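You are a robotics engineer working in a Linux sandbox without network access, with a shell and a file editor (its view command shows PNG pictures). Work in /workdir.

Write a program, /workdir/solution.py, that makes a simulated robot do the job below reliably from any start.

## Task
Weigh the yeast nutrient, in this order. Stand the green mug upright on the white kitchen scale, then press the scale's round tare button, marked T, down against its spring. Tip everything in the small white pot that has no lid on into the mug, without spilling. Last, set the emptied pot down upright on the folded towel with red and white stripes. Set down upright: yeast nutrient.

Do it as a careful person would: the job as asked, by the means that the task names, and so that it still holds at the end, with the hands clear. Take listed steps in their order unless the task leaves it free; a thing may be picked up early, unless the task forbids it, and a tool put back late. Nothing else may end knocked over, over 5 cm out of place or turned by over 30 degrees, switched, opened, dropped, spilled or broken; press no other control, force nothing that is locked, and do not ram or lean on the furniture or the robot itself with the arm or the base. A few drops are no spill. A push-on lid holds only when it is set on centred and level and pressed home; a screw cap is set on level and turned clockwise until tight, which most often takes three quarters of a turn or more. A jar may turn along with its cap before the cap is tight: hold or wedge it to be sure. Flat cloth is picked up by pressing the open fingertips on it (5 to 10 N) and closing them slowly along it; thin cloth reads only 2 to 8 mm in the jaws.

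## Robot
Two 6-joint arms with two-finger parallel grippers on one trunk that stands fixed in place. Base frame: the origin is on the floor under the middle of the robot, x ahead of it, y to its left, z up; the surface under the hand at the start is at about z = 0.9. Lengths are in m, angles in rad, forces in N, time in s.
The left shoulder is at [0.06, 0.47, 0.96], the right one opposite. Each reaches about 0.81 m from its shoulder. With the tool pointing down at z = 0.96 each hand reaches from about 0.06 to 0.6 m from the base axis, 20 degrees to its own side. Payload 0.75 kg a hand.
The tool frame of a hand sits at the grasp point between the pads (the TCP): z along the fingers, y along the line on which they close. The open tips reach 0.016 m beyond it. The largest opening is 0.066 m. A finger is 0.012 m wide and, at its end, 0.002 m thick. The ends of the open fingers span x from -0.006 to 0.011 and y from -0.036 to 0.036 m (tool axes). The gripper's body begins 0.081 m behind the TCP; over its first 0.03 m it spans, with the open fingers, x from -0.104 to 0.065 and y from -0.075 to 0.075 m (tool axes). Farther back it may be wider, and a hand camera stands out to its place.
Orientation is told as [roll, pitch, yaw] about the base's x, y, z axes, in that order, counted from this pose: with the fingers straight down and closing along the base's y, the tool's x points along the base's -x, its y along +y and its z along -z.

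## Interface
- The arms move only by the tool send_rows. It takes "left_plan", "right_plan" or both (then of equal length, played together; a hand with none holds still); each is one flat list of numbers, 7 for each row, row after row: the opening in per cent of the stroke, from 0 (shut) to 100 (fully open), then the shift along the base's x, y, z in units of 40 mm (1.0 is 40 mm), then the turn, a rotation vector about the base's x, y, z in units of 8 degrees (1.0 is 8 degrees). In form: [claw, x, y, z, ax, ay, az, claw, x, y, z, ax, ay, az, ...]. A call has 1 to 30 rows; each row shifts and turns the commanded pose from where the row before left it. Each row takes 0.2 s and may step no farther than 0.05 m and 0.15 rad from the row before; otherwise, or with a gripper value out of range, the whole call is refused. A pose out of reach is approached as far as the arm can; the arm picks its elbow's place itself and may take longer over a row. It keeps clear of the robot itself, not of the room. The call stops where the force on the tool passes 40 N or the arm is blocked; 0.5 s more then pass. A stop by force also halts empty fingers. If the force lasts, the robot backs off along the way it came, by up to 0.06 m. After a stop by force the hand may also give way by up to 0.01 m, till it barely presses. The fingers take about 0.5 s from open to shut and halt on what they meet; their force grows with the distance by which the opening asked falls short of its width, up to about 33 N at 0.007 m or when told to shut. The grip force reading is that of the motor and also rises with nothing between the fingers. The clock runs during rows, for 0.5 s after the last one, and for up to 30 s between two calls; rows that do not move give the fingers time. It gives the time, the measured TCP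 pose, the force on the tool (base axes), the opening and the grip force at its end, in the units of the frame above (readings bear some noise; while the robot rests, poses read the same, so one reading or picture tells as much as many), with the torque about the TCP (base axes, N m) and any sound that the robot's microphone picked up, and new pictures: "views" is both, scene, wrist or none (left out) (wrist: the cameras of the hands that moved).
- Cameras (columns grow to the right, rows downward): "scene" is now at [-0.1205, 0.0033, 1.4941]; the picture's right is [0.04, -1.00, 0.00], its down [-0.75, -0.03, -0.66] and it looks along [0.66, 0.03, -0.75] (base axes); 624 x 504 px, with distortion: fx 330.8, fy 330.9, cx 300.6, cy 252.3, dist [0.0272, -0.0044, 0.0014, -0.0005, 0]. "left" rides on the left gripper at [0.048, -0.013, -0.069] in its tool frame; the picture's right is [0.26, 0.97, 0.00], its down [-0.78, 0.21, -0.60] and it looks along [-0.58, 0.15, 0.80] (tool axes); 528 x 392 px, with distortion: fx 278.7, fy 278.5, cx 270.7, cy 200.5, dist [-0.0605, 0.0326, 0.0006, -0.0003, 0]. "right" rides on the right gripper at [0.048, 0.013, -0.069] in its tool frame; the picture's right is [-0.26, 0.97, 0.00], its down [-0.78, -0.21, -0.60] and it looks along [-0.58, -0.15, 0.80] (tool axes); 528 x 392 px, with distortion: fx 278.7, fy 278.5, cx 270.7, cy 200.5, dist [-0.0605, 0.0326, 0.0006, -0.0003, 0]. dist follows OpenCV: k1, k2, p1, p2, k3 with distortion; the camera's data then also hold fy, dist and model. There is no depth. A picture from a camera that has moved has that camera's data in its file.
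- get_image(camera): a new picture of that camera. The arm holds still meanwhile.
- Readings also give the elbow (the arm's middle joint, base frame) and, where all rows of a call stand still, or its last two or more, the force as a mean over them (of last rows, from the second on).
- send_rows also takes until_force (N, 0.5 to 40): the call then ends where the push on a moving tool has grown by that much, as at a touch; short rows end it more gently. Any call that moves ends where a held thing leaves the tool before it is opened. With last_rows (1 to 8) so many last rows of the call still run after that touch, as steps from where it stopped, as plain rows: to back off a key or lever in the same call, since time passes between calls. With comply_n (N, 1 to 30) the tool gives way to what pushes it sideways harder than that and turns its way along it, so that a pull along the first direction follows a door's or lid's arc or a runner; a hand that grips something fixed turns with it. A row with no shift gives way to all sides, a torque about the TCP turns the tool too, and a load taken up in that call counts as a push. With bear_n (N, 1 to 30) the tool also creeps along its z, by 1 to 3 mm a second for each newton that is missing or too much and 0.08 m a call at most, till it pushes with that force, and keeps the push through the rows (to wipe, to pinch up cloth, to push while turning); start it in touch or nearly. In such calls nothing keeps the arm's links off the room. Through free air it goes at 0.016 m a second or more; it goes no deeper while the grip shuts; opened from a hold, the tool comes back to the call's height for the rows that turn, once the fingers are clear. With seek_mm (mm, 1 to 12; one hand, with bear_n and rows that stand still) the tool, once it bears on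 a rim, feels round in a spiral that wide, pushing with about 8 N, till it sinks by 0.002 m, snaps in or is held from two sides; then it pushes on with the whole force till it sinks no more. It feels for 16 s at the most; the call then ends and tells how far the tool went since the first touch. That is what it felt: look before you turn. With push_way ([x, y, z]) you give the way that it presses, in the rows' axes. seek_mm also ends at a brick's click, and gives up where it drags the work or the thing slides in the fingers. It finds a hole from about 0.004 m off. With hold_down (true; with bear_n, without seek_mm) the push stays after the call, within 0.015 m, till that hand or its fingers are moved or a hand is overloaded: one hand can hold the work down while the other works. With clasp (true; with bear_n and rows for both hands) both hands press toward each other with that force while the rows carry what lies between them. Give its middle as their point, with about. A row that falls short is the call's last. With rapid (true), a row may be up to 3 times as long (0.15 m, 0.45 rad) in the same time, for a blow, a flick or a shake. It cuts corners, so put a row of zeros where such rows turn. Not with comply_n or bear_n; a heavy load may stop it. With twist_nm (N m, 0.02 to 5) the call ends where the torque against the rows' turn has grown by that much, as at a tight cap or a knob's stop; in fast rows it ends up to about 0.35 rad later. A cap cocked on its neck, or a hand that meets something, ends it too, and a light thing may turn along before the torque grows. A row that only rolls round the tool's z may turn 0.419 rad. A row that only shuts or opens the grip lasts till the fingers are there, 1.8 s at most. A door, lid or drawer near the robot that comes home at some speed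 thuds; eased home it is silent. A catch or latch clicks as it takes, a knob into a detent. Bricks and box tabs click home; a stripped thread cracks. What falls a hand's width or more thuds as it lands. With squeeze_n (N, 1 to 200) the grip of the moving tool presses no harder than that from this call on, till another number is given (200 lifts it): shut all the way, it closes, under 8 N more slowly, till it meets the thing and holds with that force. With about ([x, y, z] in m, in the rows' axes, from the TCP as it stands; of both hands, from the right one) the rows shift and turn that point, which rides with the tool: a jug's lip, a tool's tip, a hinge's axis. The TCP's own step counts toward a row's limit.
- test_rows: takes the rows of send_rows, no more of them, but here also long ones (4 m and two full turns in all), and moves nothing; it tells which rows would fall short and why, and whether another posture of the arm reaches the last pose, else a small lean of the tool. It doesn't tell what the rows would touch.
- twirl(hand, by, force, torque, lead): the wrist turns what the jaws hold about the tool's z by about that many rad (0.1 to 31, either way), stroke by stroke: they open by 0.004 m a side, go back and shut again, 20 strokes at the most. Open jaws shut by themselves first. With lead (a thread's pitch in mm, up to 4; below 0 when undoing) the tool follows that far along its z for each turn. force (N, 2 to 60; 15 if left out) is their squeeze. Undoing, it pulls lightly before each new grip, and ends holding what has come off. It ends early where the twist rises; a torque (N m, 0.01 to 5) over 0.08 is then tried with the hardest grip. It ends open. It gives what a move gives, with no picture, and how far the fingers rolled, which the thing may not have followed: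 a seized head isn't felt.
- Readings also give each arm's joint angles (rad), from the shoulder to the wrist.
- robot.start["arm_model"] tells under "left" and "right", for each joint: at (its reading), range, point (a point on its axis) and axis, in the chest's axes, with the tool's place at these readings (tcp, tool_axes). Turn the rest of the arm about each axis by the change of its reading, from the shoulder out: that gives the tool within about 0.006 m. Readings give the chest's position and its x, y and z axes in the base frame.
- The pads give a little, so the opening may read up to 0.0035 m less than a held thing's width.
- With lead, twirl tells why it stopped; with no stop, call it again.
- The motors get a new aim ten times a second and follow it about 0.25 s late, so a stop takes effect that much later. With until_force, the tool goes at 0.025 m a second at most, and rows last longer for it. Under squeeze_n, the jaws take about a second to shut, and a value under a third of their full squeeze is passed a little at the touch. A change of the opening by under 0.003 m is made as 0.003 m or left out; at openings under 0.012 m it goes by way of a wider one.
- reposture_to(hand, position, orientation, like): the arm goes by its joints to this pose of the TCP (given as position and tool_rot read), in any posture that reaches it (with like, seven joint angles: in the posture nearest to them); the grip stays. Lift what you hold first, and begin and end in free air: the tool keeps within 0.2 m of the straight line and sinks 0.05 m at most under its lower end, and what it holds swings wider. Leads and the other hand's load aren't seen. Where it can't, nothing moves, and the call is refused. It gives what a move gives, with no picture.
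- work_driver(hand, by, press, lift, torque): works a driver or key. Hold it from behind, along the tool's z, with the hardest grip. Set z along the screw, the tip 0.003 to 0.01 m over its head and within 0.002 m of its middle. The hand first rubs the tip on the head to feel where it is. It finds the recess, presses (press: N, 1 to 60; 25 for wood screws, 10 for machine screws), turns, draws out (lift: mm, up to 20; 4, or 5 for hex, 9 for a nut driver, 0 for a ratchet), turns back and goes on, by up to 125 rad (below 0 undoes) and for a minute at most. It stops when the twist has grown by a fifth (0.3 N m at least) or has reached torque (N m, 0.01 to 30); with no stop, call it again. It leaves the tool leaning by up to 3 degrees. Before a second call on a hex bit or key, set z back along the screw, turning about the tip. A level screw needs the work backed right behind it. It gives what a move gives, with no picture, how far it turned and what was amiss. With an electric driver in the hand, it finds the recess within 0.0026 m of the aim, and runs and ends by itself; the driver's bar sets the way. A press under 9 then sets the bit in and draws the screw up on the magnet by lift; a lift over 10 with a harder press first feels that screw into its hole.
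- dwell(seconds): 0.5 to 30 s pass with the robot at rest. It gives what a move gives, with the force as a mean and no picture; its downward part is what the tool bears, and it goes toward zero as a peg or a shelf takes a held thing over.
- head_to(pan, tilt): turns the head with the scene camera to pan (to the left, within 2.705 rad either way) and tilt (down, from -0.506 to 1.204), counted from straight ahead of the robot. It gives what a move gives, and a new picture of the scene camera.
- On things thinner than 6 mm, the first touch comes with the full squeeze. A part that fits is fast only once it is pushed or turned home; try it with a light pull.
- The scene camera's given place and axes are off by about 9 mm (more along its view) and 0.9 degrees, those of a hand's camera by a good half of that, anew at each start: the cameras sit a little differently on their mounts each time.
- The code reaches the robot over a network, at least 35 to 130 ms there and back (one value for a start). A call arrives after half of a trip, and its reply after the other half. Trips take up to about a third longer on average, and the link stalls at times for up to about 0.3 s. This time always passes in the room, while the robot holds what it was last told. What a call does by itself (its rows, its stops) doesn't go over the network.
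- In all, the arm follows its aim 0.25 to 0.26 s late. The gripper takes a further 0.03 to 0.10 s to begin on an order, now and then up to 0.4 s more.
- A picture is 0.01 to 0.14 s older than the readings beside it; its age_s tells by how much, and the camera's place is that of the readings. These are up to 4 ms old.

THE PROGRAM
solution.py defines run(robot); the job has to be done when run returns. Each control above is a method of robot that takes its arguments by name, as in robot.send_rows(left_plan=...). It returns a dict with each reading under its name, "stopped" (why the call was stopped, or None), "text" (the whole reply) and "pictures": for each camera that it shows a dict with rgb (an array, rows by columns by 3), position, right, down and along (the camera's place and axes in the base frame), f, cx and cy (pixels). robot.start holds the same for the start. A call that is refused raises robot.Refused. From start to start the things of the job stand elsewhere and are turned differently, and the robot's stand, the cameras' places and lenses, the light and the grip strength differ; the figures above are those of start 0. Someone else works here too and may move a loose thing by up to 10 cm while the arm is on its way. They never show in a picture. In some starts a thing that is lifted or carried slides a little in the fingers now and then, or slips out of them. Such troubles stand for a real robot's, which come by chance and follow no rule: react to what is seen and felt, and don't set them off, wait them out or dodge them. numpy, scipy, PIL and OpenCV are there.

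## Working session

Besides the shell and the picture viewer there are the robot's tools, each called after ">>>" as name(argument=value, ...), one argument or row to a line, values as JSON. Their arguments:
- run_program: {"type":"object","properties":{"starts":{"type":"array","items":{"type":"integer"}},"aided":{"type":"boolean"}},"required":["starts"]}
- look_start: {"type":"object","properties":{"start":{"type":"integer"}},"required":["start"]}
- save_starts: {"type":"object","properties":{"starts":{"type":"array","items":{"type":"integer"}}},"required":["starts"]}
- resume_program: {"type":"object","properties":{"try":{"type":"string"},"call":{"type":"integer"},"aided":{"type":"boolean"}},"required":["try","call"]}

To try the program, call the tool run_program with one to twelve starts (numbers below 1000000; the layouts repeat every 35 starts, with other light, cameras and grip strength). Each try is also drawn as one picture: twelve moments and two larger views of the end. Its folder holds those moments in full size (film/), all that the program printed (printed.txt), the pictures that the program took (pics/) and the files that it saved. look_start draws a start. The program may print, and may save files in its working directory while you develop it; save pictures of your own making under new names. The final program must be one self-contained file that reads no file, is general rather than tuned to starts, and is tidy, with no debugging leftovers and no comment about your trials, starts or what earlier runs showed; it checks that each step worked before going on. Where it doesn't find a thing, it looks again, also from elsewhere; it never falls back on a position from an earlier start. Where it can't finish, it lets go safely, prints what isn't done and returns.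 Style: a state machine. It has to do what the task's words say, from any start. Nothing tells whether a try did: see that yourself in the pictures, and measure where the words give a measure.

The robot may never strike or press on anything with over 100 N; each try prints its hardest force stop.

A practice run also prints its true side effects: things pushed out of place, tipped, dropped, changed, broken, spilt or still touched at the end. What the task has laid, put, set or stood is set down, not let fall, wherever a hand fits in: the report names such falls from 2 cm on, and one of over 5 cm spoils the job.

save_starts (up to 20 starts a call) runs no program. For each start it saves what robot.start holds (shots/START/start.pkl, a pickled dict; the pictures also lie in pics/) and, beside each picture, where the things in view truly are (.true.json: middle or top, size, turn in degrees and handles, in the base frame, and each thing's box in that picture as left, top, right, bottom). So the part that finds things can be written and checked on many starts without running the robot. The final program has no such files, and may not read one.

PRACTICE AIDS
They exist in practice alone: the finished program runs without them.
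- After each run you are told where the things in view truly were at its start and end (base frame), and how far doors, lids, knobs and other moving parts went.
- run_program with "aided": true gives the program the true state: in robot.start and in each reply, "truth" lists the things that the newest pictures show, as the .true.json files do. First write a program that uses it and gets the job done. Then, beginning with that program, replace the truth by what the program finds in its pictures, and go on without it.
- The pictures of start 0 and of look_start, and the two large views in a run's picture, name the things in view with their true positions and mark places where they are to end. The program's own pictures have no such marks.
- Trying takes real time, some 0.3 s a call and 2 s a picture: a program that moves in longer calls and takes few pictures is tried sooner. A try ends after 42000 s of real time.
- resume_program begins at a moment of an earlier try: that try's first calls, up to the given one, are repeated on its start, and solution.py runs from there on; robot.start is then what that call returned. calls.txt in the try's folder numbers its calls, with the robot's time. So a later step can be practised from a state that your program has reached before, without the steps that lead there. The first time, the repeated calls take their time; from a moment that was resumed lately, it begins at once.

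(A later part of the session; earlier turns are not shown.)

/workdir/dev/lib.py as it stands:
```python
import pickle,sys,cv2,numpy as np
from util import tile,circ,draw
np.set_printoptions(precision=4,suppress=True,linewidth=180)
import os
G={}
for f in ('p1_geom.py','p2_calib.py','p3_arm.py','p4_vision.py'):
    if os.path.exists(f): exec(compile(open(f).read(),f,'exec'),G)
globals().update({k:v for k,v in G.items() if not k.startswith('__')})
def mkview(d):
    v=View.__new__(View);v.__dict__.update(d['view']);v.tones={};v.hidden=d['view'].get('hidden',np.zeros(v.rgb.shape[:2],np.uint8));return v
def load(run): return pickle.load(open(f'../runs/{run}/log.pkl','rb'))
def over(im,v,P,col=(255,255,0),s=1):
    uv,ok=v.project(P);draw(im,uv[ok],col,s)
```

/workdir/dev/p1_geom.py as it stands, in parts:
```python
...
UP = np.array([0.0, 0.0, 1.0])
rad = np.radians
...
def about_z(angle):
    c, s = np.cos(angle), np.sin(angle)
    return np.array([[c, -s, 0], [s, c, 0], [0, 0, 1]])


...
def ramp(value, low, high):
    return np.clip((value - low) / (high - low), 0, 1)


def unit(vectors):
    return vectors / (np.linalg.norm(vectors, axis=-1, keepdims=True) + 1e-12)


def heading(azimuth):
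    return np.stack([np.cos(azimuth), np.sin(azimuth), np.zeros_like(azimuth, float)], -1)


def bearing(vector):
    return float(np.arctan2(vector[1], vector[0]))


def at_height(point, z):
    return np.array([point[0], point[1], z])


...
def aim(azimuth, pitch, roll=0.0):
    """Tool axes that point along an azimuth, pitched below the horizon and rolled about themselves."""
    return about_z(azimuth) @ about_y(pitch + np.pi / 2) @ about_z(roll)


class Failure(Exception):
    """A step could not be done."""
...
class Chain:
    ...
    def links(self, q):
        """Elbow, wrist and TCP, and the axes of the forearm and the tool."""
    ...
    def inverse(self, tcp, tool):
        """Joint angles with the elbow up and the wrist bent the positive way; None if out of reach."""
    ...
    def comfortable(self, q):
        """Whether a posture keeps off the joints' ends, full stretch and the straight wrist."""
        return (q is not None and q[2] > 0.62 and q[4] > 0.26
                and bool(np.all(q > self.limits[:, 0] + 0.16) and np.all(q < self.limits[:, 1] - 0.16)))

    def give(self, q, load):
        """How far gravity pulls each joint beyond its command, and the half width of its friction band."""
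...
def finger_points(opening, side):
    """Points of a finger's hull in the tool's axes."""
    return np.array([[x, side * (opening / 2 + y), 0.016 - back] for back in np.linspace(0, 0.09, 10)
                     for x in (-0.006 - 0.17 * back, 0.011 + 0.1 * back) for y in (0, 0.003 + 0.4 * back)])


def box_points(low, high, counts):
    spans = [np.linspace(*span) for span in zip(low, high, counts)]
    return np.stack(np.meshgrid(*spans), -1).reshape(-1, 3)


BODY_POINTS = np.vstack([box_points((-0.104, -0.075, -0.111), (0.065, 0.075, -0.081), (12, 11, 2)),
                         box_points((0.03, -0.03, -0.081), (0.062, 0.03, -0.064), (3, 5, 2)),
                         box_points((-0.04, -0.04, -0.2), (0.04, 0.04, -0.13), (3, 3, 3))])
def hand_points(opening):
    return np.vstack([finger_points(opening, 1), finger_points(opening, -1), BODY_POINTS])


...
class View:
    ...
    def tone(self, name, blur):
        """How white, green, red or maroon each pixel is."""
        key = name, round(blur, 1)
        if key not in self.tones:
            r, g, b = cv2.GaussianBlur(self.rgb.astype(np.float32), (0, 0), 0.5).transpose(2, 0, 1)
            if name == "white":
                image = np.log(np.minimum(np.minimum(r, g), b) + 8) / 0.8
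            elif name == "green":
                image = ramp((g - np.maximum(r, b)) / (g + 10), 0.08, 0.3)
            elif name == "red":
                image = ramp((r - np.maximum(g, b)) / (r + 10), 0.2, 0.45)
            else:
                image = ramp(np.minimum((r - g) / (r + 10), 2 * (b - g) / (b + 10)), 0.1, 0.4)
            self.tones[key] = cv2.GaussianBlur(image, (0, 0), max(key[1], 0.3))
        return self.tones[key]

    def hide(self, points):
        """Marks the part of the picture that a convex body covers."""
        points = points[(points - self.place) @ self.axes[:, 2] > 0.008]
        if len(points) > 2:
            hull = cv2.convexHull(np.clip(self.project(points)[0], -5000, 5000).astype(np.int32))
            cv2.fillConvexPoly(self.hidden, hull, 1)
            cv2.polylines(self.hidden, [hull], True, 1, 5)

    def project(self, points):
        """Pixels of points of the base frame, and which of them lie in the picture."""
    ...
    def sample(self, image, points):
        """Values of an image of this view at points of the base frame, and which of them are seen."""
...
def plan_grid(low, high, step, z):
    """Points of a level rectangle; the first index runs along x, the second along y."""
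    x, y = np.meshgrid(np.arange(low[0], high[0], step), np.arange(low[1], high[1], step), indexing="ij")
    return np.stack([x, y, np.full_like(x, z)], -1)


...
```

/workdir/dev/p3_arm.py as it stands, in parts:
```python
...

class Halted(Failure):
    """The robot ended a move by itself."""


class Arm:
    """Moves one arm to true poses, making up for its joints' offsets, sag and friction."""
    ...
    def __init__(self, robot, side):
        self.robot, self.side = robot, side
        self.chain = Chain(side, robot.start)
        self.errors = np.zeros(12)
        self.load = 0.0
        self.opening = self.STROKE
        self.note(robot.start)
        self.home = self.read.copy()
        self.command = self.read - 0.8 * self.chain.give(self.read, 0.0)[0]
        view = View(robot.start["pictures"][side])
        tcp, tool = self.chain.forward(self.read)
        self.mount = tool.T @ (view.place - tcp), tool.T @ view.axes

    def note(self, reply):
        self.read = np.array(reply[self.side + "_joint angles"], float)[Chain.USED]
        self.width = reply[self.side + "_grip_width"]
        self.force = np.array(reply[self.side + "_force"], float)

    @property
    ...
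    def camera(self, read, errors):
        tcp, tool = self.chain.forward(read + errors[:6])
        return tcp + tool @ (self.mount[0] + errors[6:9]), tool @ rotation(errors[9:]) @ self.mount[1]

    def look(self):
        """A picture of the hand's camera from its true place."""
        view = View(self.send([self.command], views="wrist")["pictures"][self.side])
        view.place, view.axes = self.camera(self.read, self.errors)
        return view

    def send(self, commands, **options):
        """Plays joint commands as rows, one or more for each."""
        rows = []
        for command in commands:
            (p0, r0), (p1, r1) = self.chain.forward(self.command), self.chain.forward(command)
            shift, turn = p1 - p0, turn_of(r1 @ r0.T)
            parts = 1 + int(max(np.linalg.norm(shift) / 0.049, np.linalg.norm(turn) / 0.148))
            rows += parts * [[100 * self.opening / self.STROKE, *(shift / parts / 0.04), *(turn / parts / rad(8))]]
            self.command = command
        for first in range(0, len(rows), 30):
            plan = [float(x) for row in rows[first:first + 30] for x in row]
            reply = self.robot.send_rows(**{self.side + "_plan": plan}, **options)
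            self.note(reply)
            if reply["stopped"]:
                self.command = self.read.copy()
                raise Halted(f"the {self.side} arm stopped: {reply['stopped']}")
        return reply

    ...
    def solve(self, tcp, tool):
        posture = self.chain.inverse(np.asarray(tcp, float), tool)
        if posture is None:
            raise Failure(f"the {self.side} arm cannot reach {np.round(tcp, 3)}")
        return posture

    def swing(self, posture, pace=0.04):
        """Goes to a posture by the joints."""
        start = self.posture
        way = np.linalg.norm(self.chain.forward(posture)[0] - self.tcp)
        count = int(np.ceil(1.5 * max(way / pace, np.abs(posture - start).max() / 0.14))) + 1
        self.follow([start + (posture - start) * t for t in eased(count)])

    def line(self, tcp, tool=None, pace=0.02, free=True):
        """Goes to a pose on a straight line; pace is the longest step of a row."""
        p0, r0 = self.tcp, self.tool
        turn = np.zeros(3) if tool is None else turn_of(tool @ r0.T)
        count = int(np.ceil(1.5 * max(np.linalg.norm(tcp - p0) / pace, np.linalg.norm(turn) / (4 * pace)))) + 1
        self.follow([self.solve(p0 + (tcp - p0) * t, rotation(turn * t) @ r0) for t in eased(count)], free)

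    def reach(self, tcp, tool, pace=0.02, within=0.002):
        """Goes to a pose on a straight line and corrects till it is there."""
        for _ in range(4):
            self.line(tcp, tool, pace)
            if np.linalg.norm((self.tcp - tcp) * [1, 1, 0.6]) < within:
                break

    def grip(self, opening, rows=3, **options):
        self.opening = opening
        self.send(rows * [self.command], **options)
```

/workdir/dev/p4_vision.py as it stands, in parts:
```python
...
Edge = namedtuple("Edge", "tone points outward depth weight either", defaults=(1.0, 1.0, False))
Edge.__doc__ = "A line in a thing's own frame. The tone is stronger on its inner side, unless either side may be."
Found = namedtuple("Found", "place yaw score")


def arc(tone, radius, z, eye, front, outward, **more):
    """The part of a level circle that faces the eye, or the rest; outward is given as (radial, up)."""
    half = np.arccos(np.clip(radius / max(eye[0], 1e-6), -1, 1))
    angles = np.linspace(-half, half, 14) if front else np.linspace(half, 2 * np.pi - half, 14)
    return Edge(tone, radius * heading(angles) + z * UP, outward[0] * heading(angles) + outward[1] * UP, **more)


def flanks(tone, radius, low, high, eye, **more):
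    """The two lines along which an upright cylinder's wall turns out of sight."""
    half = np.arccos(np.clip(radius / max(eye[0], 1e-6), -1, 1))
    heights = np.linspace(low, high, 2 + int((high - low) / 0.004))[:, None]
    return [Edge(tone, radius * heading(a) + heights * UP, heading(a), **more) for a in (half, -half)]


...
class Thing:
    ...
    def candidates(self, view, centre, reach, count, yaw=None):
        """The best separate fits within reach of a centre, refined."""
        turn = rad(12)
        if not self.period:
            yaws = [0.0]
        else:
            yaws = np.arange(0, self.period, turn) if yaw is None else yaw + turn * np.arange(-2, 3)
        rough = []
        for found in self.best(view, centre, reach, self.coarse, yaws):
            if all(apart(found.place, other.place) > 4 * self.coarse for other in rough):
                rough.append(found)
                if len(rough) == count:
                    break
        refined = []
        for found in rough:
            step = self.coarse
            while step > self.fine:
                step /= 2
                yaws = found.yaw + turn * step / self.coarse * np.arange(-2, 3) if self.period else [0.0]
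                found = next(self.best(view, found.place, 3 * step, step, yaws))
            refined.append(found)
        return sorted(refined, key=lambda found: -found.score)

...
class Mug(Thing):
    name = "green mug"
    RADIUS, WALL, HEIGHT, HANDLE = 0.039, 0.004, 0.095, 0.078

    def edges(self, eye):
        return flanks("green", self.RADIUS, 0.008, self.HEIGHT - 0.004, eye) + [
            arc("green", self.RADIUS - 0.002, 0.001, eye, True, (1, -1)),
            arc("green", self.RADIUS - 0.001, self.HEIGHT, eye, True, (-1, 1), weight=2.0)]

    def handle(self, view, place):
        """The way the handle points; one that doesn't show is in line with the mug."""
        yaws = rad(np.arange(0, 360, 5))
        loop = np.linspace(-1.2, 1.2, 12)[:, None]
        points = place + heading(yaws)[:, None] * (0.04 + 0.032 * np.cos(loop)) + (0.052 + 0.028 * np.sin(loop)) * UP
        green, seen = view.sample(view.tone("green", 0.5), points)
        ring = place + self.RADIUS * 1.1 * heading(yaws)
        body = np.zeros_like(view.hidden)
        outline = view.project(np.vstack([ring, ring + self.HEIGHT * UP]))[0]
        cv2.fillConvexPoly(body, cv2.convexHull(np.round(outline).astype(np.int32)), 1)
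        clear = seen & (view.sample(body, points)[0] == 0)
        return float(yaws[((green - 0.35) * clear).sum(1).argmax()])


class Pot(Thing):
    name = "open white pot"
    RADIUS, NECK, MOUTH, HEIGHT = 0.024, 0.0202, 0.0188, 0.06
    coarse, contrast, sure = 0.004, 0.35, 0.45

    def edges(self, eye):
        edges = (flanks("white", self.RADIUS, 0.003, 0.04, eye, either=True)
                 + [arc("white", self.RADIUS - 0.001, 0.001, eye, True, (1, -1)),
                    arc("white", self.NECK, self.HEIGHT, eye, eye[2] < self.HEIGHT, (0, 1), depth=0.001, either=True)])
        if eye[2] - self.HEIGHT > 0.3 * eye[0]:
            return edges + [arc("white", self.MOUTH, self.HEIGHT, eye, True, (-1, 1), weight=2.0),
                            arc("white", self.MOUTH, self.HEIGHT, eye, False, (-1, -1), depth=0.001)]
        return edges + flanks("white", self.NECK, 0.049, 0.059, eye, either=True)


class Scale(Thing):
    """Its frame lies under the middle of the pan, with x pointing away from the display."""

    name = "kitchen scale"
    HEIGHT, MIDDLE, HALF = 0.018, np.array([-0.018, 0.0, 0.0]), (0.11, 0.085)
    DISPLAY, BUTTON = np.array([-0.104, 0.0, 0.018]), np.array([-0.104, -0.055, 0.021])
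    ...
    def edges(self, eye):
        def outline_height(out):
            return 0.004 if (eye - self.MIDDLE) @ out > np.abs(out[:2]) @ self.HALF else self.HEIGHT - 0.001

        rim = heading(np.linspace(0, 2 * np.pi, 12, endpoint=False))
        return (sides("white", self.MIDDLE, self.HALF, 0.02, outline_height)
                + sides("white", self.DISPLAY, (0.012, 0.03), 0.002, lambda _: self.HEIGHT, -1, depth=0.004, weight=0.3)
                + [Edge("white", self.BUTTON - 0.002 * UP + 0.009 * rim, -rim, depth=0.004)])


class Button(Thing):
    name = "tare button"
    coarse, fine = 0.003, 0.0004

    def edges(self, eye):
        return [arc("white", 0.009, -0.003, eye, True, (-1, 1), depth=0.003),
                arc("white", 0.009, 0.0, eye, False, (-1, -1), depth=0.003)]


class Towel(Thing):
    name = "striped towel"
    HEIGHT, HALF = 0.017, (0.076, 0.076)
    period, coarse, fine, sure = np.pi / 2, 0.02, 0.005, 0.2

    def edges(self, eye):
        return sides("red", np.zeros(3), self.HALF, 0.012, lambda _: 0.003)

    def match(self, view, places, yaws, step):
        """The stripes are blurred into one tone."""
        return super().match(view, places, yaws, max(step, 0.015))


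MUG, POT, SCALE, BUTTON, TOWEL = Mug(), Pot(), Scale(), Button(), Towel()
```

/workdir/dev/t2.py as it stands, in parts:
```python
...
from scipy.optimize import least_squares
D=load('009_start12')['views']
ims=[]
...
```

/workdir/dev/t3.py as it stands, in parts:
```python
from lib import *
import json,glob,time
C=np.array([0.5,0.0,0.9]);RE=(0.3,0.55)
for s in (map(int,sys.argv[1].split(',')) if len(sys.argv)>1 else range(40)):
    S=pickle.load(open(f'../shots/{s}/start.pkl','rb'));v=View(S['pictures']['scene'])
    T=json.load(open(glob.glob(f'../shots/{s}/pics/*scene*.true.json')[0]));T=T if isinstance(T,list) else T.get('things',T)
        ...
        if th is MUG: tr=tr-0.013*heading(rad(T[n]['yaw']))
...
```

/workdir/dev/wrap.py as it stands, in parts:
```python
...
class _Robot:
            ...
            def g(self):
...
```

```bash
cd /workdir/dev; python3 - <<'E'
s=open('p1_geom.py').read()
s=s.replace('''        """How white, green, red or maroon each pixel is."""''','''        """How white, green, red or plain (free of colour) each pixel is."""''')
s=s.replace('''                image = ramp(np.minimum((r - g) / (r + 10), 2 * (b - g) / (b + 10)), 0.1, 0.4)
''','''                tint = np.log((np.stack([r, b], -1) + 10) / (g[..., None] + 10))
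                image = 1 - ramp(np.linalg.norm(tint - np.median(tint, (0, 1)), axis=-1), 0.15, 0.4)
''')
s=s.replace("cv2.GaussianBlur(image, (0, 0), max(key[1], 0.3))","cv2.GaussianBlur(image.astype(np.float32), (0, 0), max(key[1], 0.3))")
open('p1_geom.py','w').write(s)
s=open('p4_vision.py').read()
s=s.replace('''        return edges + flanks("white", self.NECK, 0.049, 0.059, eye, either=True)
''','''        return edges + flanks("white", self.NECK, 0.049, 0.059, eye, either=True)

    def match(self, view, places, yaws, step):
        """What is coloured all over is not the pot."""
        inside = box_points((-0.01, -0.01, 0.012), (0.01, 0.01, 0.056), (2, 2, 4))
        plain, _ = view.sample(view.tone("plain", 0.5), places[:, None] + inside)
        return super().match(view, places, yaws, step) * ramp(plain.mean(1), 0.3, 0.8)
''')
open('p4_vision.py','w').write(s)
s=open('p3_arm.py').read()
s=s.replace('''        view.place, view.axes = self.camera(self.read, self.errors)
        return view
''','''        view.place, view.axes = self.camera(self.read, self.errors)
        for side in (1, -1):
            view.hide(self.tcp + finger_points(self.width, side) @ self.tool.T)
        return view

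    def hide_in(self, view):
        """Marks what the arm covers in another camera's picture."""
        elbow, wrist, tcp, _, tool = self.chain.links(self.posture)
        girth = box_points([-0.035] * 3, [0.035] * 3, [2] * 3)
        for a, b in ((self.chain.shoulder, elbow), (elbow, wrist)):
            view.hide(np.vstack([a + girth, b + girth]))
        for points in (BODY_POINTS, finger_points(self.width, 1), finger_points(self.width, -1)):
            view.hide(tcp + points @ tool.T)
''')
open('p3_arm.py','w').write(s)
E
python3 t3.py | awk -F'|' '{print $1,$4}' | paste - - - -
cat > t5.py <<'E'
from lib import *
D=load('009_start12')['views']
def wv(i):
    d=D[i];v=mkview(d)
    for s in(1,-1): v.hide(d['tcp']+finger_points(d['width'],s)@d['tool'].T)
    return v
def rep(th,i,c,reach,**k):
    v=wv(i);cs=th.candidates(v,np.array(c),reach,3,**k)
    print(th.name,i,((cs[0].place-c)[:2]*1000).round(1),[round(x.score,2) for x in cs],round(np.degrees(cs[0].yaw),1), np.degrees(MUG.handle(v,cs[0].place)).round() if th is MUG else '')
    return v,cs[0]
m=np.array([0.578,0.162,0.9])-0.019*heading(rad(-79))
for i in (11,12,14,15,1,2,3,4): rep(MUG,i,m,0.05)
m=np.array([0.556,-0.015,0.918])-0.019*heading(rad(-69))
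for i in (27,43,74,34,35,29): rep(MUG,i,m,0.05)
for i in (34,35,36,38,39,5,6,7,8,9): rep(POT,i,[0.359,-0.189,0.9],0.1 if i<36 else 0.03)
rep(POT,82,[0.574,-0.265,0.917],0.03)
for i in (29,30,31,32,43): rep(BUTTON,i,[0.444,-0.055,0.921],0.03)
for i in (29,30,32,43,0,1,2,3,4,5,6,7,8,9): rep(SCALE,i,[0.548,0,0.9],0.05,yaw=0.0)
E
python3 t5.py
```

```text
 0     -2    0 0.84/0.52 	 1     -5   -3 0.90/0.60 	 2     -3    1 0.67/0.63 	 3     -6   -4 0.87/0.57 
 4     -3    1 0.87/0.51 	 5     -5   -3 0.90/0.62 	 6     -3    4 0.91/0.50 	 7     -8   -6 0.79/0.57 
 8     -6    3 0.84/0.63 	 9     -3    0 0.87/0.58 	10     -3   -5 0.80/0.57 	11     -5   -2 0.74/0.58 
12     -3   -2 0.84/0.59 	13    278  500 0.66/0.65 	14     -7    4 0.82/0.60 	15     -2  -13 0.81/0.62 
16     -4    0 0.84/0.49 	17     -4   -2 0.75/0.53 	18     -6   -3 0.91/0.66 	19     -3   -5 0.59/0.56 
20    -10   -4 0.80/0.67 	21     -4    3 0.89/0.61 	22      1    3 0.56/0.50 	23     -3   -2 0.85/0.52 
24     -4   -2 0.92/0.52 	25      1    2 0.77/0.56 	26     -4   -3 0.68/0.60 	27     -6    1 0.82/0.64 
28     -3   -2 0.91/0.59 	29     -5   -2 0.86/0.59 	30    254  547 0.72/0.60 	31    182  585 0.60/0.58 
32     -2   -1 0.86/0.57 	33     -2    0 0.80/0.51 	34     -2    0 0.82/0.62 	35     -5    7 0.81/0.56 
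36      1   -5 0.89/0.53 	37     -2   -2 0.76/0.56 	38     -1   -1 0.83/0.59 	39     -5   -3 0.91/0.60 
green mug 11 [ 1.5 -2. ] [0.79, 0.34, 0.23] 0.0 0.0
green mug 12 [ 2. -2.] [0.78, 0.29, 0.27] 0.0 0.0
green mug 14 [ 3.5 -2.5] [0.57, 0.56, 0.36] 0.0 0.0
green mug 15 [  2.5 -16.5] [0.29, 0.18, 0.06] 0.0 0.0
green mug 1 [-2.  3.] [0.54, 0.42, 0.21] 0.0 285.0
green mug 2 [-78.5 -78.5] [0.0, 0.0, 0.0] 0.0 0.0
green mug 3 [ 2.5 10. ] [0.66, 0.33, 0.15] 0.0 285.0
green mug 4 [-14.   9.] [0.63, 0.26, 0.15] 0.0 0.0
green mug 27 [ 3.  -2.5] [0.66, 0.15, 0.06] 0.0 0.0
green mug 43 [ 3.  -1.5] [0.41, 0.22, 0.12] 0.0 0.0
green mug 74 [ 4.5 -3.5] [0.46, 0.15, 0.14] 0.0 0.0
green mug 34 [ 5. -2.] [0.65, 0.65, 0.19] 0.0 295.0
green mug 35 [13.5  4. ] [0.77, 0.76, 0.5] 0.0 295.0
green mug 29 [ 5.  -0.5] [0.35, 0.2, 0.16] 0.0 290.0
open white pot 34 [ 3.5 -2.5] [0.88, 0.36, 0.28] 0.0 
open white pot 35 [ 5. -2.] [0.63, 0.44, 0.12] 0.0 
open white pot 36 [ 2.5 -1. ] [0.54, 0.4, 0.27] 0.0 
open white pot 38 [ 2.5 -2.5] [0.41, 0.3, 0.24] 0.0 
open white pot 39 [-4.  -9.5] [0.38, 0.37, 0.31] 0.0 
open white pot 5 [10.5 28. ] [0.74, 0.4, 0.37] 0.0 
open white pot 6 [104.5  78. ] [0.19, 0.18, 0.0] 0.0 
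open white pot 7 [-110.5 -110.5] [0.0, 0.0, 0.0] 0.0 
open white pot 8 [-10.    0.5] [0.79, 0.44, 0.31] 0.0 
open white pot 9 [-15.   4.] [0.9, 0.66, 0.44] 0.0 
open white pot 82 [-0.5 -0.5] [0.56, 0.42, 0.21] 0.0 
tare button 29 [ 1.9 -1.9] [0.9, 0.59, 0.37] 0.0 
tare button 30 [ 2.6 -1.9] [0.82, 0.33, 0.32] 0.0 
tare button 31 [ 2.6 -1.9] [0.92, 0.35, 0.26] 0.0 
tare button 32 [ 2.2 -1.9] [0.8, 0.35, 0.3] 0.0 
tare button 43 [1.9 0.8] [0.84, 0.41, 0.33] 0.0 
kitchen scale 29 [ 3. -1.] [0.71, 0.48, 0.21] 0.0 
kitchen scale 30 [6. 0.] [0.6, 0.36, 0.16] 0.0 
kitchen scale 32 [6. 0.] [0.58, 0.33, 0.18] 0.0 
kitchen scale 43 [ 2. -2.] [0.61, 0.31, 0.16] -0.8 
kitchen scale 0 [10. 15.] [0.33, 0.15, 0.12] -2.2 
kitchen scale 1 [17. -8.] [0.51, 0.32, 0.32] 1.5 
kitchen scale 2 [-23.   7.] [0.45, 0.23, 0.17] 0.8 
kitchen scale 3 [17.  9.] [0.62, 0.39, 0.29] 3.7 
kitchen scale 4 [-9. 20.] [0.4, 0.22, 0.16] 2.2 
kitchen scale 5 [34. 33.] [0.47, 0.22, 0.21] -5.2 
kitchen scale 6 [-12.   8.] [0.67, 0.42, 0.36] -3.7 
kitchen scale 7 [-22. -15.] [0.27, 0.26, 0.23] -7.5 
kitchen scale 8 [-14. -15.] [0.66, 0.39, 0.33] -5.2 
kitchen scale 9 [-10.   4.] [0.65, 0.38, 0.25] -1.5 
```

```bash
cd /workdir/dev; python3 - <<'E'
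s=open('p4_vision.py').read()
s=s.replace('''            refined.append(found)
''','''            score = self.match(view, found.place[None], np.array([found.yaw]), self.coarse / 2)[0]
            refined.append(found._replace(score=float(score)))
''')
a=s.index('    def handle(self');b=s.index('class Pot')
s=s[:a]+'''    def handle(self, view, place):
        """Evidence for the handle at each of YAWS; it is nil where the mug itself would hide it."""
        loop = np.linspace(-1.2, 1.2, 12)[:, None]
        points = (place + heading(self.YAWS)[:, None] * (0.04 + 0.032 * np.cos(loop))
                  + (0.052 + 0.028 * np.sin(loop)) * UP)
        green, seen = view.sample(view.tone("green", 0.5), points)
        ring = place + 1.1 * self.RADIUS * heading(self.YAWS)
        outline = view.project(np.vstack([ring, ring + self.HEIGHT * UP]))[0]
        body = np.zeros_like(view.hidden)
        cv2.fillConvexPoly(body, cv2.convexHull(np.clip(outline, -5000, 5000).astype(np.int32)), 1)
        return ((green - 0.3) * (seen & (view.sample(body, points)[0] == 0))).sum(1)

    def blocks(self, place):
        """The room that it takes with its handle pointing any way."""
        return [Block(place, self.RADIUS, self.HEIGHT), Block(place, self.HANDLE, self.HEIGHT - 0.01)]


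'''+s[b:]
s=s.replace('''HANDLE = 0.039, 0.004, 0.095, 0.078
''','''HANDLE = 0.039, 0.004, 0.095, 0.078
    YAWS = rad(np.arange(0, 360, 5))
''')
s=s.replace('''Found = namedtuple("Found", "place yaw score")
''','''Found = namedtuple("Found", "place yaw score")
Block = namedtuple("Block", "place radius height yaw half", defaults=(0.0, (0.0, 0.0)))
Block.__doc__ = "An upright obstacle: a rectangle grown by a radius."


def beside(points, block):
    """How far points lie outside a block's footprint."""
    local = np.abs((points - block.place) @ about_z(block.yaw))[..., :2] - block.half
    return np.linalg.norm(np.maximum(local, 0), axis=-1) - block.radius


def clearance(points, blocks):
    return min(np.maximum(beside(points, block), points[:, 2] - block.place[2] - block.height).min()
               for block in blocks)
''')
s=s.replace('''                + [Edge("white", self.BUTTON - 0.002 * UP + 0.009 * rim, -rim, depth=0.004)])
''','''                + [Edge("white", self.BUTTON - 0.002 * UP + 0.009 * rim, -rim, depth=0.004)])

    def point(self, scale, local):
        return scale.place + local @ about_z(scale.yaw).T

    def block(self, scale):
        return Block(self.point(scale, self.MIDDLE), 0.02, self.HEIGHT, scale.yaw, np.array(self.HALF) - 0.02)

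    def ink(self, view, scale):
        """The display's figures, dark as 1, at 0.5 mm a cell; None where it is out of sight."""
        cells = plan_grid((-0.012, -0.03), (0.012, 0.03), 0.0005, 0.0) + self.DISPLAY
        grey, seen = view.sample(view.rgb[..., 1].astype(np.float32), self.point(scale, cells))
        if seen.mean() < 0.97:
            return None
        grey = cv2.GaussianBlur(grey, (0, 0), 1.0)
        paper = cv2.morphologyEx(grey, cv2.MORPH_CLOSE, np.ones((21, 21)))
        dark = (1 - grey / (paper + 1))[6:-6, 5:-5]
        return np.clip(dark / max(np.percentile(dark, 97), 0.2), 0, 1)

    @staticmethod
    def figures(ink):
        """How many figures stand before the unit."""
        columns = np.flatnonzero((ink > 0.6).sum(0) > 3)
        return 0 if len(columns) == 0 else int(round((np.ptp(columns) * 0.0005 - 0.012) / 0.0095))

    @staticmethod
    def change(ink, other):
        """How much two readings differ where they differ most."""
        return float(cv2.blur(np.abs(ink - other), (9, 9)).max())
''')
s=s.replace('''        return super().match(view, places, yaws, max(step, 0.015))
''','''        return super().match(view, places, yaws, max(step, 0.015))

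    def block(self, towel):
        return Block(towel.place, 0.0, self.HEIGHT, towel.yaw, self.HALF)
''')
open('p4_vision.py','w').write(s)

s=open('p3_arm.py').read()
s=s.replace('''        self.load = 0.0
        self.opening = self.STROKE
''','''        self.hold, self.load, self.opening = None, 0.0, self.STROKE
''')
s=s.replace('''        self.command = self.read - 0.8 * self.chain.give(self.read, 0.0)[0]
''','''        self.command = self.resting_command()
''')
s=s.replace('''        self.force = np.array(reply[self.side + "_force"], float)
''','''        self.heard = str(reply.get("heard") or "")

    def resting_command(self):
        return self.read - 0.8 * self.chain.give(self.read, self.load)[0]
''')
s=s.replace("self.command = self.read.copy()\n                raise","self.command = self.resting_command()\n                raise")
s=s.replace('''class Halted(Failure):
    """The robot ended a move by itself."""


''','''Hold = namedtuple("Hold", "thing widths load opening origin tool")
Hold.__doc__ = "What a hand holds: the jaws' range, its weight, the opening that frees it, and where it was taken."


''').replace("raise Halted(","raise Failure(")
a=s.index('    def grip(self')
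s=s[:a]+'''    def grip(self, opening, rows=3, **options):
        self.opening = opening
        self.send(rows * [self.command], **options)

    def holding(self):
        return self.hold is not None and self.hold.widths[0] < self.width < self.hold.widths[1]

    def check_hold(self):
        if not self.holding():
            raise Failure(f"the {self.hold.thing.name} is not in the fingers")

    def lower(self, tcp, tool):
        """Lowers what it holds till the hand no longer sinks, which should be about at this pose."""
        self.reach(tcp + 0.015 * UP, tool)
        for height in np.arange(0.009, -0.03, -0.004):
            self.check_hold()
            self.line(tcp + height * UP, tool, 0.005, free=False)
            if self.tcp[2] - tcp[2] - height > 0.006:
                return
        raise Failure(f"nothing bears the {self.hold.thing.name}")

    def release(self):
        """Takes the push off, opens and draws the fingers straight back."""
        opening, self.hold, self.load = self.hold.opening, None, 0.0
        self.send([self.chain.give(self.read, 0.0)[0] * -1 + self.read])
        self.grip(opening, 5)
        self.line(self.tcp - 0.065 * self.tool[:, 2], pace=0.01)

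    def rise(self, height):
        """Goes straight up toward a height, as far as the arm reaches."""
        for z in np.arange(height, self.tcp[2], -0.02):
            if self.chain.comfortable(self.chain.inverse(at_height(self.tcp, z), self.tool)):
                self.line(at_height(self.tcp, z))
                return

    def park(self):
        """Takes the empty hand up and out of the way."""
        if np.abs(self.posture - self.home).max() > 0.1:
            if self.tcp[2] < 1.03:
                self.line(self.tcp - 0.05 * self.tool[:, 2])
            self.rise(1.1)
            self.opening = self.STROKE
            self.swing(self.home)


'''
s=s.replace("self.send([self.chain.give(self.read, 0.0)[0] * -1 + self.read])","self.send([self.read - self.chain.give(self.read, 0.0)[0]])")
open('p3_arm.py','w').write(s)
E
cat > p5_plan.py <<'E'
# ---------------------------------------------------------------- poses

POT_PITCH, POT_GRIP, POT_SWERVE = rad(32), 0.032, rad(-20)
RIM_GRIP = 0.012


def first_fit(chain, options, what):
    """The first option, a list of (tcp, tool), that the arm takes with its elbow well bent; else any it takes."""
    fallback = None
    for poses in options:
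        postures = [chain.inverse(*pose) for pose in poses]
        if all(chain.comfortable(q) for q in postures):
            if all(0.92 < q[2] < 2.6 for q in postures):
                return poses
            fallback = poses if fallback is None or min(q[2] for q in postures) < 0.92 else fallback
    if fallback is None:
        raise Failure(f"{what} is out of reach")
    return fallback


def viewpoint(arm, target, distance):
    """A steep pose from which the hand's camera has the target above its fingers."""
    sight = unit(arm.mount[1] @ [0.0, -0.28, 1.0])
    azimuth = bearing(target - arm.chain.shoulder)
    tools = (aim(azimuth, pitch) for pitch in rad(np.arange(90, 45, -5)))
    options = ([(target - tool @ (distance * sight + arm.mount[0]), tool)] for tool in tools)
    return first_fit(arm.chain, options, "the view")[0]


def watchpoint(arm, scale):
    """A pose beside the scale from which the hand's camera sees the display and the mug."""
    azimuth = bearing(scale.place - arm.chain.shoulder)
    return at_height(scale.place, 1.1) - 0.2 * heading(azimuth), aim(azimuth - rad(8), rad(72))


def rim_pinches(chain, mug, pan, side):
    """Poses that pinch the mug's rim on one side: where it stands, and on the pan."""
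    def pinch(place, pitch):
        azimuth = bearing(place - chain.shoulder) + side * rad(10)
        offset = (MUG.RADIUS - MUG.WALL / 2) * heading(azimuth + side * np.pi / 2)
        return place + offset + (MUG.HEIGHT - RIM_GRIP) * UP, aim(azimuth, pitch)

    options = ([pinch(mug, pitch), pinch(pan, pitch), pinch(at_height(mug, pan[2] + 0.02), pitch),
                pinch(pan + 0.02 * UP, pitch)] for pitch in rad(np.arange(72, 37, -1.5)))
    return first_fit(chain, options, "the mug")[:2]


def button_press(chain, button, blocks):
    """The pose with the shut fingertips on the button that keeps the hand off the things nearby."""
    ways = sorted(((pitch, swerve, roll) for pitch in range(50, 86, 5) for swerve in range(-45, 46, 15)
                   for roll in range(-135, 136, 45)),
                  key=lambda way: abs(way[0] - 72) + 0.3 * abs(way[1]) + 0.2 * abs(way[2]))
    points = hand_points(0.0)

    def options():
        for pitch, swerve, roll in rad(ways):
            tool = aim(bearing(button - chain.shoulder) + swerve, pitch, roll)
            tcp = button - tool @ [0.003, 0.0, 0.015]
            poses = [(tcp - back * tool[:, 2], tool) for back in (0.0, 0.04, 0.08, 0.12)]
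            if all(clearance(p + points @ tool.T, blocks) > 0.012 for p, _ in poses):
                yield poses

    return first_fit(chain, options(), "the tare button")[0]


def pot_grasp(chain, pot, blocks):
    """The pose that takes the pot round its body from behind, with the hand off the things nearby."""
    points = hand_points(Arm.STROKE)

    def options():
        for margin in (0.008, 0.002, -0.004):
            for swerve in POT_SWERVE - rad(np.arange(0, 80, 7.5)):
                tool = aim(bearing(pot - chain.shoulder) + swerve, POT_PITCH)
                tcp = pot + POT_GRIP * UP
                poses = [(tcp, tool), (tcp - 0.06 * tool[:, 2], tool), (tcp - 0.07 * tool[:, 2] + 0.04 * UP, tool)]
                if all(clearance(p + points @ tool.T, blocks) > margin for p, _ in poses):
                    yield poses

    return first_fit(chain, options(), "the pot")[0]


def pour_path(chain, mug):
    """Poses that roll the pot from upright to nearly upside down, its lip low over the mug's mouth."""
    axis = np.array([-np.cos(POT_PITCH), 0.0, -np.sin(POT_PITCH)])
    ring = heading(rad(np.arange(0, 360, 22.5))) @ np.array([[0, 1, 0], np.cross(axis, [0, 1, 0]), axis])
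    points = np.vstack([hand_points(2 * POT.RADIUS)] + [axis * (height - POT_GRIP) + POT.RADIUS * ring
                                                        for height in np.linspace(0, POT.HEIGHT, 5)])
    azimuth = bearing(mug - chain.shoulder) + POT_SWERVE
    path = []
    for share in np.linspace(0, 1, 41):
        tool = aim(azimuth, POT_PITCH - rad(40) * min(1.0, share / 0.95), -rad(178) * share)
        mouth = tool @ axis
        tilt = np.arccos(np.clip(mouth[2], -1, 1))
        way = heading(bearing(mouth) if share else azimuth + np.pi / 2)
        lip = mouth * (POT.HEIGHT - POT_GRIP) + POT.MOUTH * (way * np.cos(tilt) - UP * np.sin(tilt))
        tcp = at_height(mug - 0.008 * way - lip, 0.0)
        hand = tcp + points @ tool.T
        floors = [block.place[2] + block.height + 0.01 - 3 * np.maximum(beside(hand, block) - 0.008, 0)
                  for block in MUG.blocks(mug)]
        tcp[2] = (np.maximum(np.max(floors, 0), mug[2] + 0.015) - hand[:, 2]).max()
        path.append((tcp, tool, tilt))
    heights = np.array([tcp[2] for tcp, _, _ in path])
    steps = np.abs(np.subtract.outer(*2 * [np.arange(len(path))]))
    return [(at_height(tcp, z), tool, tilt) for (tcp, tool, tilt), z in zip(path, (heights - 0.002 * steps).max(1))]


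E
cat > t6.py <<'E'
from lib import *
import json,glob
exec(open('p5_plan.py').read(),G);globals().update({k:v for k,v in G.items() if not k.startswith('__')})
S=pickle.load(open('../shots/0/start.pkl','rb'))
class Rb: start=S
L,R=Arm(Rb,'left'),Arm(Rb,'right')
for pan in ((0.548,0),(0.448,0.1),(0.548,0.1),(0.448,0)):
    mug=np.array([*pan,0.918]);P=pour_path(R.chain,mug);sc=Found(at_height(mug,0.9),0.0,1)
    wp=watchpoint(L,sc);LH=wp[0]+hand_points(0.066)@wp[1].T
    print(pan,'watch',L.chain.inverse(*wp))
    for k,(p,t,tilt) in enumerate(P):
        if k%4: continue
        q=R.chain.inverse(p,t);axis=np.array([-np.cos(POT_PITCH),0,-np.sin(POT_PITCH)]);m=t@axis
        RH=p+hand_points(0.048)@t.T;d=np.linalg.norm(RH[:,None]-LH,axis=2).min()
        print('  ',k,round(np.degrees(tilt)),p.round(3),'lip',round(p[2]+m[2]*0.028-0.0188*np.sin(tilt)-1.013,3),q.round(2),R.chain.comfortable(q),round(d,3))
E
python3 t6.py
```

```text
(0.548, 0) watch [ 0.7459  0.2083  1.1996  0.0499  1.4235 -0.1598]
   0 0 [ 0.559 -0.024  1.079] lip 0.094 [ 0.83  0.56  1.   -0.56  0.69  0.68] True 0.065
   4 16 [ 0.571 -0.024  1.087] lip 0.096 [ 0.82  0.57  1.   -0.64  0.62  0.43] True 0.043
   8 32 [ 0.576 -0.027  1.095] lip 0.096 [ 0.81  0.55  1.05 -0.75  0.54  0.22] True 0.04
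   12 49 [ 0.58  -0.027  1.103] lip 0.095 [ 0.81  0.54  1.08 -0.91  0.48  0.05] True 0.055
   16 66 [ 0.581 -0.025  1.111] lip 0.093 [ 0.82  0.54  1.12 -1.1   0.43 -0.07] True 0.055
   20 83 [ 0.579 -0.022  1.119] lip 0.091 [ 0.83  0.53  1.14 -1.33  0.41 -0.16] True 0.038
   24 100 [ 0.575 -0.017  1.127] lip 0.091 [ 0.84  0.53  1.17 -1.57  0.42 -0.25] True 0.03
   28 117 [ 0.569 -0.011  1.135] lip 0.093 [ 0.86  0.53  1.19 -1.78  0.45 -0.35] True 0.051
   32 133 [ 0.562 -0.006  1.143] lip 0.098 [ 0.88  0.53  1.21 -1.96  0.5  -0.5 ] True 0.056
   36 148 [ 0.555 -0.001  1.144] lip 0.097 [ 0.89  0.54  1.24 -2.13  0.57 -0.64] True 0.048
   40 156 [0.55  0.001 1.136] lip 0.09 [ 0.9   0.55  1.27 -2.23  0.62 -0.85] True 0.034
(0.448, 0.1) watch [ 0.7303 -0.2745  1.7622  0.0539  1.3443 -0.1747]
   0 0 [0.464 0.078 1.079] lip 0.094 [ 1.04  0.62  0.9  -0.54  0.73  0.65] True 0.074
   4 16 [0.476 0.081 1.087] lip 0.096 [ 1.02  0.63  0.9  -0.6   0.65  0.38] True 0.051
   8 32 [0.481 0.08  1.095] lip 0.096 [ 1.02  0.61  0.95 -0.71  0.57  0.17] True 0.048
   12 49 [0.485 0.08  1.103] lip 0.095 [ 1.02  0.59  0.99 -0.85  0.5  -0.01] True 0.065
   16 66 [0.485 0.082 1.111] lip 0.093 [ 1.02  0.59  1.03 -1.03  0.45 -0.15] True 0.067
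   20 83 [0.483 0.085 1.119] lip 0.091 [ 1.03  0.58  1.06 -1.25  0.42 -0.25] True 0.051
   24 100 [0.478 0.089 1.127] lip 0.091 [ 1.04  0.58  1.09 -1.49  0.42 -0.33] True 0.038
   28 117 [0.471 0.093 1.135] lip 0.093 [ 1.06  0.58  1.11 -1.71  0.44 -0.43] True 0.061
   32 133 [0.463 0.097 1.143] lip 0.098 [ 1.08  0.58  1.13 -1.9   0.48 -0.56] True 0.071
   36 148 [0.455 0.1   1.144] lip 0.097 [ 1.1   0.59  1.16 -2.09  0.55 -0.69] True 0.067
   40 156 [0.45  0.101 1.136] lip 0.09 [ 1.1   0.6   1.2  -2.2   0.6  -0.89] True 0.051
(0.548, 0.1) watch [ 0.6242 -0.0232  1.4987  0.0517  1.3561 -0.1672]Traceback (most recent call last):
  File "/workdir/dev/t6.py", line 15, in <module>
    print('  ',k,round(np.degrees(tilt)),p.round(3),'lip',round(p[2]+m[2]*0.028-0.0188*np.sin(tilt)-1.013,3),q.round(2),R.chain.comfortable(q),round(d,3))
                                                                                                             ^^^^^^^
AttributeError: 'NoneType' object has no attribute 'round'
```

```bash
cd /workdir/dev; cat > lay.py <<'E'
import json,glob,numpy as np
def layout(s):
    T={}
    for f in glob.glob(f'../shots/{s}/pics/*.true.json'):
        x=json.load(open(f));x=x if isinstance(x,list) else x.get('things',x)
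        T.update({t['name']:t for t in x})
    m=T['mug'];h=np.array(m['handles'][0])-m['centre'];hy=np.arctan2(h[1],h[0])
    return dict(pan=np.array(T['kitchen scale pan']['top']),mug=np.array([*(np.array(m['centre'][:2])-0.019*np.array([np.cos(hy),np.sin(hy)])),0.9]),hy=hy,
      pot=np.array([*T['yeast nutrient pot']['centre'][:2],0.9]),towel=np.array([*T['folded tea towel']['centre'][:2],0.9]),ty=np.radians(T['folded tea towel']['yaw']))
if __name__=='__main__':
    for s in range(35):
        l=layout(s);r=np.array([0.06,-0.47]);L=np.array([0.06,0.47]);d=lambda p,q:np.linalg.norm(p[:2]-q)
        print(s,l['pan'][:2],f"R{d(l['pan'],r):.3f} L{d(l['pan'],L):.3f} | mug",l['mug'][:2].round(2),f"L{d(l['mug'],L):.2f} h{np.degrees(l['hy']):.0f} | pot",l['pot'][:2].round(2),f"R{d(l['pot'],r):.2f} | towel",l['towel'][:2].round(2),f"R{d(l['towel'],r):.2f}")
E
python3 lay.py
```

```text
0 [0.448 0.   ] R0.609 L0.609 | mug [0.51 0.18] L0.54 h-171 | pot [ 0.29 -0.18] R0.37 | towel [ 0.53 -0.2 ] R0.54
1 [0.448 0.   ] R0.609 L0.609 | mug [0.37 0.19] L0.42 h-53 | pot [ 0.27 -0.1 ] R0.43 | towel [ 0.47 -0.22] R0.48
2 [0.498 0.05 ] R0.680 L0.607 | mug [0.54 0.24] L0.53 h-43 | pot [ 0.32 -0.02] R0.52 | towel [ 0.52 -0.2 ] R0.53
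3 [0.448 0.   ] R0.609 L0.609 | mug [0.53 0.18] L0.55 h-145 | pot [ 0.32 -0.21] R0.37 | towel [ 0.54 -0.21] R0.55
4 [0.448 0.05 ] R0.649 L0.572 | mug [0.46 0.22] L0.47 h-157 | pot [ 0.28 -0.11] R0.42 | towel [ 0.47 -0.29] R0.45
5 [0.448 0.   ] R0.609 L0.609 | mug [0.38 0.14] L0.46 h88 | pot [ 0.28 -0.1 ] R0.43 | towel [ 0.5  -0.31] R0.47
6 [0.448 0.05 ] R0.649 L0.572 | mug [0.49 0.23] L0.49 h-166 | pot [ 0.26 -0.08] R0.44 | towel [ 0.54 -0.16] R0.57
7 [0.448 0.1  ] R0.690 L0.536 | mug [0.41 0.26] L0.41 h86 | pot [ 0.31 -0.17] R0.39 | towel [ 0.48 -0.22] R0.49
8 [0.448 0.   ] R0.609 L0.609 | mug [0.38 0.18] L0.43 h144 | pot [ 0.25 -0.12] R0.39 | towel [ 0.51 -0.24] R0.51
9 [0.448 0.   ] R0.609 L0.609 | mug [0.39 0.23] L0.41 h-35 | pot [ 0.31 -0.14] R0.41 | towel [ 0.54 -0.21] R0.55
10 [0.448 0.1  ] R0.690 L0.536 | mug [0.5  0.28] L0.48 h80 | pot [ 0.33 -0.18] R0.40 | towel [ 0.5  -0.15] R0.55
11 [0.448 0.   ] R0.609 L0.609 | mug [0.53 0.18] L0.55 h-99 | pot [ 0.37 -0.26] R0.38 | towel [ 0.54 -0.21] R0.55
12 [0.548 0.   ] R0.678 L0.678 | mug [0.57 0.18] L0.59 h-79 | pot [ 0.36 -0.19] R0.41 | towel [ 0.58 -0.27] R0.55
13 [0.548 0.   ] R0.678 L0.678 | mug [0.59 0.2 ] L0.59 h-41 | pot [ 0.4  -0.25] R0.41 | towel [ 0.59 -0.25] R0.58
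14 [0.448 0.   ] R0.609 L0.609 | mug [0.4  0.21] L0.43 h-75 | pot [ 0.36 -0.18] R0.42 | towel [ 0.54 -0.21] R0.55
15 [0.448 0.05 ] R0.649 L0.572 | mug [0.49 0.29] L0.47 h-145 | pot [ 0.29 -0.18] R0.37 | towel [ 0.54 -0.16] R0.57
16 [0.448 0.1  ] R0.690 L0.536 | mug [0.39 0.25] L0.40 h179 | pot [ 0.33 -0.2 ] R0.38 | towel [ 0.49 -0.17] R0.52
17 [0.498 0.   ] R0.642 L0.642 | mug [0.5  0.18] L0.53 h-150 | pot [ 0.4 -0.2] R0.43 | towel [ 0.61 -0.21] R0.61
18 [0.498 0.05 ] R0.680 L0.607 | mug [0.54 0.25] L0.53 h118 | pot [ 0.31 -0.02] R0.51 | towel [ 0.48 -0.18] R0.51
19 [0.448 0.   ] R0.609 L0.609 | mug [0.38 0.21] L0.42 h32 | pot [ 0.38 -0.29] R0.37 | towel [ 0.54 -0.21] R0.55
20 [0.548 0.   ] R0.678 L0.678 | mug [0.46 0.19] L0.48 h28 | pot [ 0.47 -0.19] R0.50 | towel [ 0.66 -0.21] R0.65
21 [0.548 0.   ] R0.678 L0.678 | mug [0.54 0.22] L0.54 h-120 | pot [ 0.36 -0.19] R0.41 | towel [ 0.57 -0.24] R0.56
22 [0.548 0.   ] R0.678 L0.678 | mug [0.51 0.21] L0.52 h-6 | pot [ 0.46 -0.3 ] R0.43 | towel [ 0.65 -0.2 ] R0.65
23 [0.498 0.05 ] R0.680 L0.607 | mug [0.58 0.26] L0.56 h-106 | pot [ 0.39 -0.13] R0.48 | towel [ 0.6  -0.16] R0.62
24 [0.448 0.   ] R0.609 L0.609 | mug [0.52 0.2 ] L0.53 h74 | pot [ 0.28 -0.11] R0.42 | towel [ 0.54 -0.21] R0.55
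25 [0.448 0.   ] R0.609 L0.609 | mug [0.37 0.16] L0.44 h107 | pot [ 0.32 -0.24] R0.34 | towel [ 0.51 -0.24] R0.50
26 [0.498 0.05 ] R0.680 L0.607 | mug [0.51 0.27] L0.49 h3 | pot [ 0.42 -0.24] R0.42 | towel [ 0.6  -0.16] R0.63
27 [0.498 0.05 ] R0.680 L0.607 | mug [0.56 0.24] L0.55 h-131 | pot [ 0.4  -0.22] R0.43 | towel [ 0.55 -0.22] R0.55
28 [0.448 0.   ] R0.609 L0.609 | mug [0.45 0.23] L0.46 h-60 | pot [ 0.35 -0.13] R0.44 | towel [ 0.51 -0.3 ] R0.48
29 [0.448 0.1  ] R0.690 L0.536 | mug [0.42 0.33] L0.39 h178 | pot [ 0.32 -0.17] R0.40 | towel [ 0.5  -0.13] R0.55
30 [0.498 0.   ] R0.642 L0.642 | mug [0.52 0.23] L0.52 h-58 | pot [ 0.35 -0.26] R0.36 | towel [ 0.54 -0.29] R0.51
31 [0.548 0.   ] R0.678 L0.678 | mug [0.53 0.23] L0.53 h-169 | pot [ 0.44 -0.31] R0.41 | towel [ 0.6  -0.24] R0.59
32 [0.448 0.   ] R0.609 L0.609 | mug [0.48 0.16] L0.53 h-5 | pot [ 0.33 -0.2 ] R0.38 | towel [ 0.51 -0.2 ] R0.53
33 [0.448 0.1  ] R0.690 L0.536 | mug [0.41 0.33] L0.38 h-156 | pot [ 0.36 -0.14] R0.45 | towel [ 0.53 -0.11] R0.59
34 [0.498 0.05 ] R0.680 L0.607 | mug [0.52 0.29] L0.50 h-144 | pot [ 0.31 -0.19] R0.37 | towel [ 0.59 -0.16] R0.61
```

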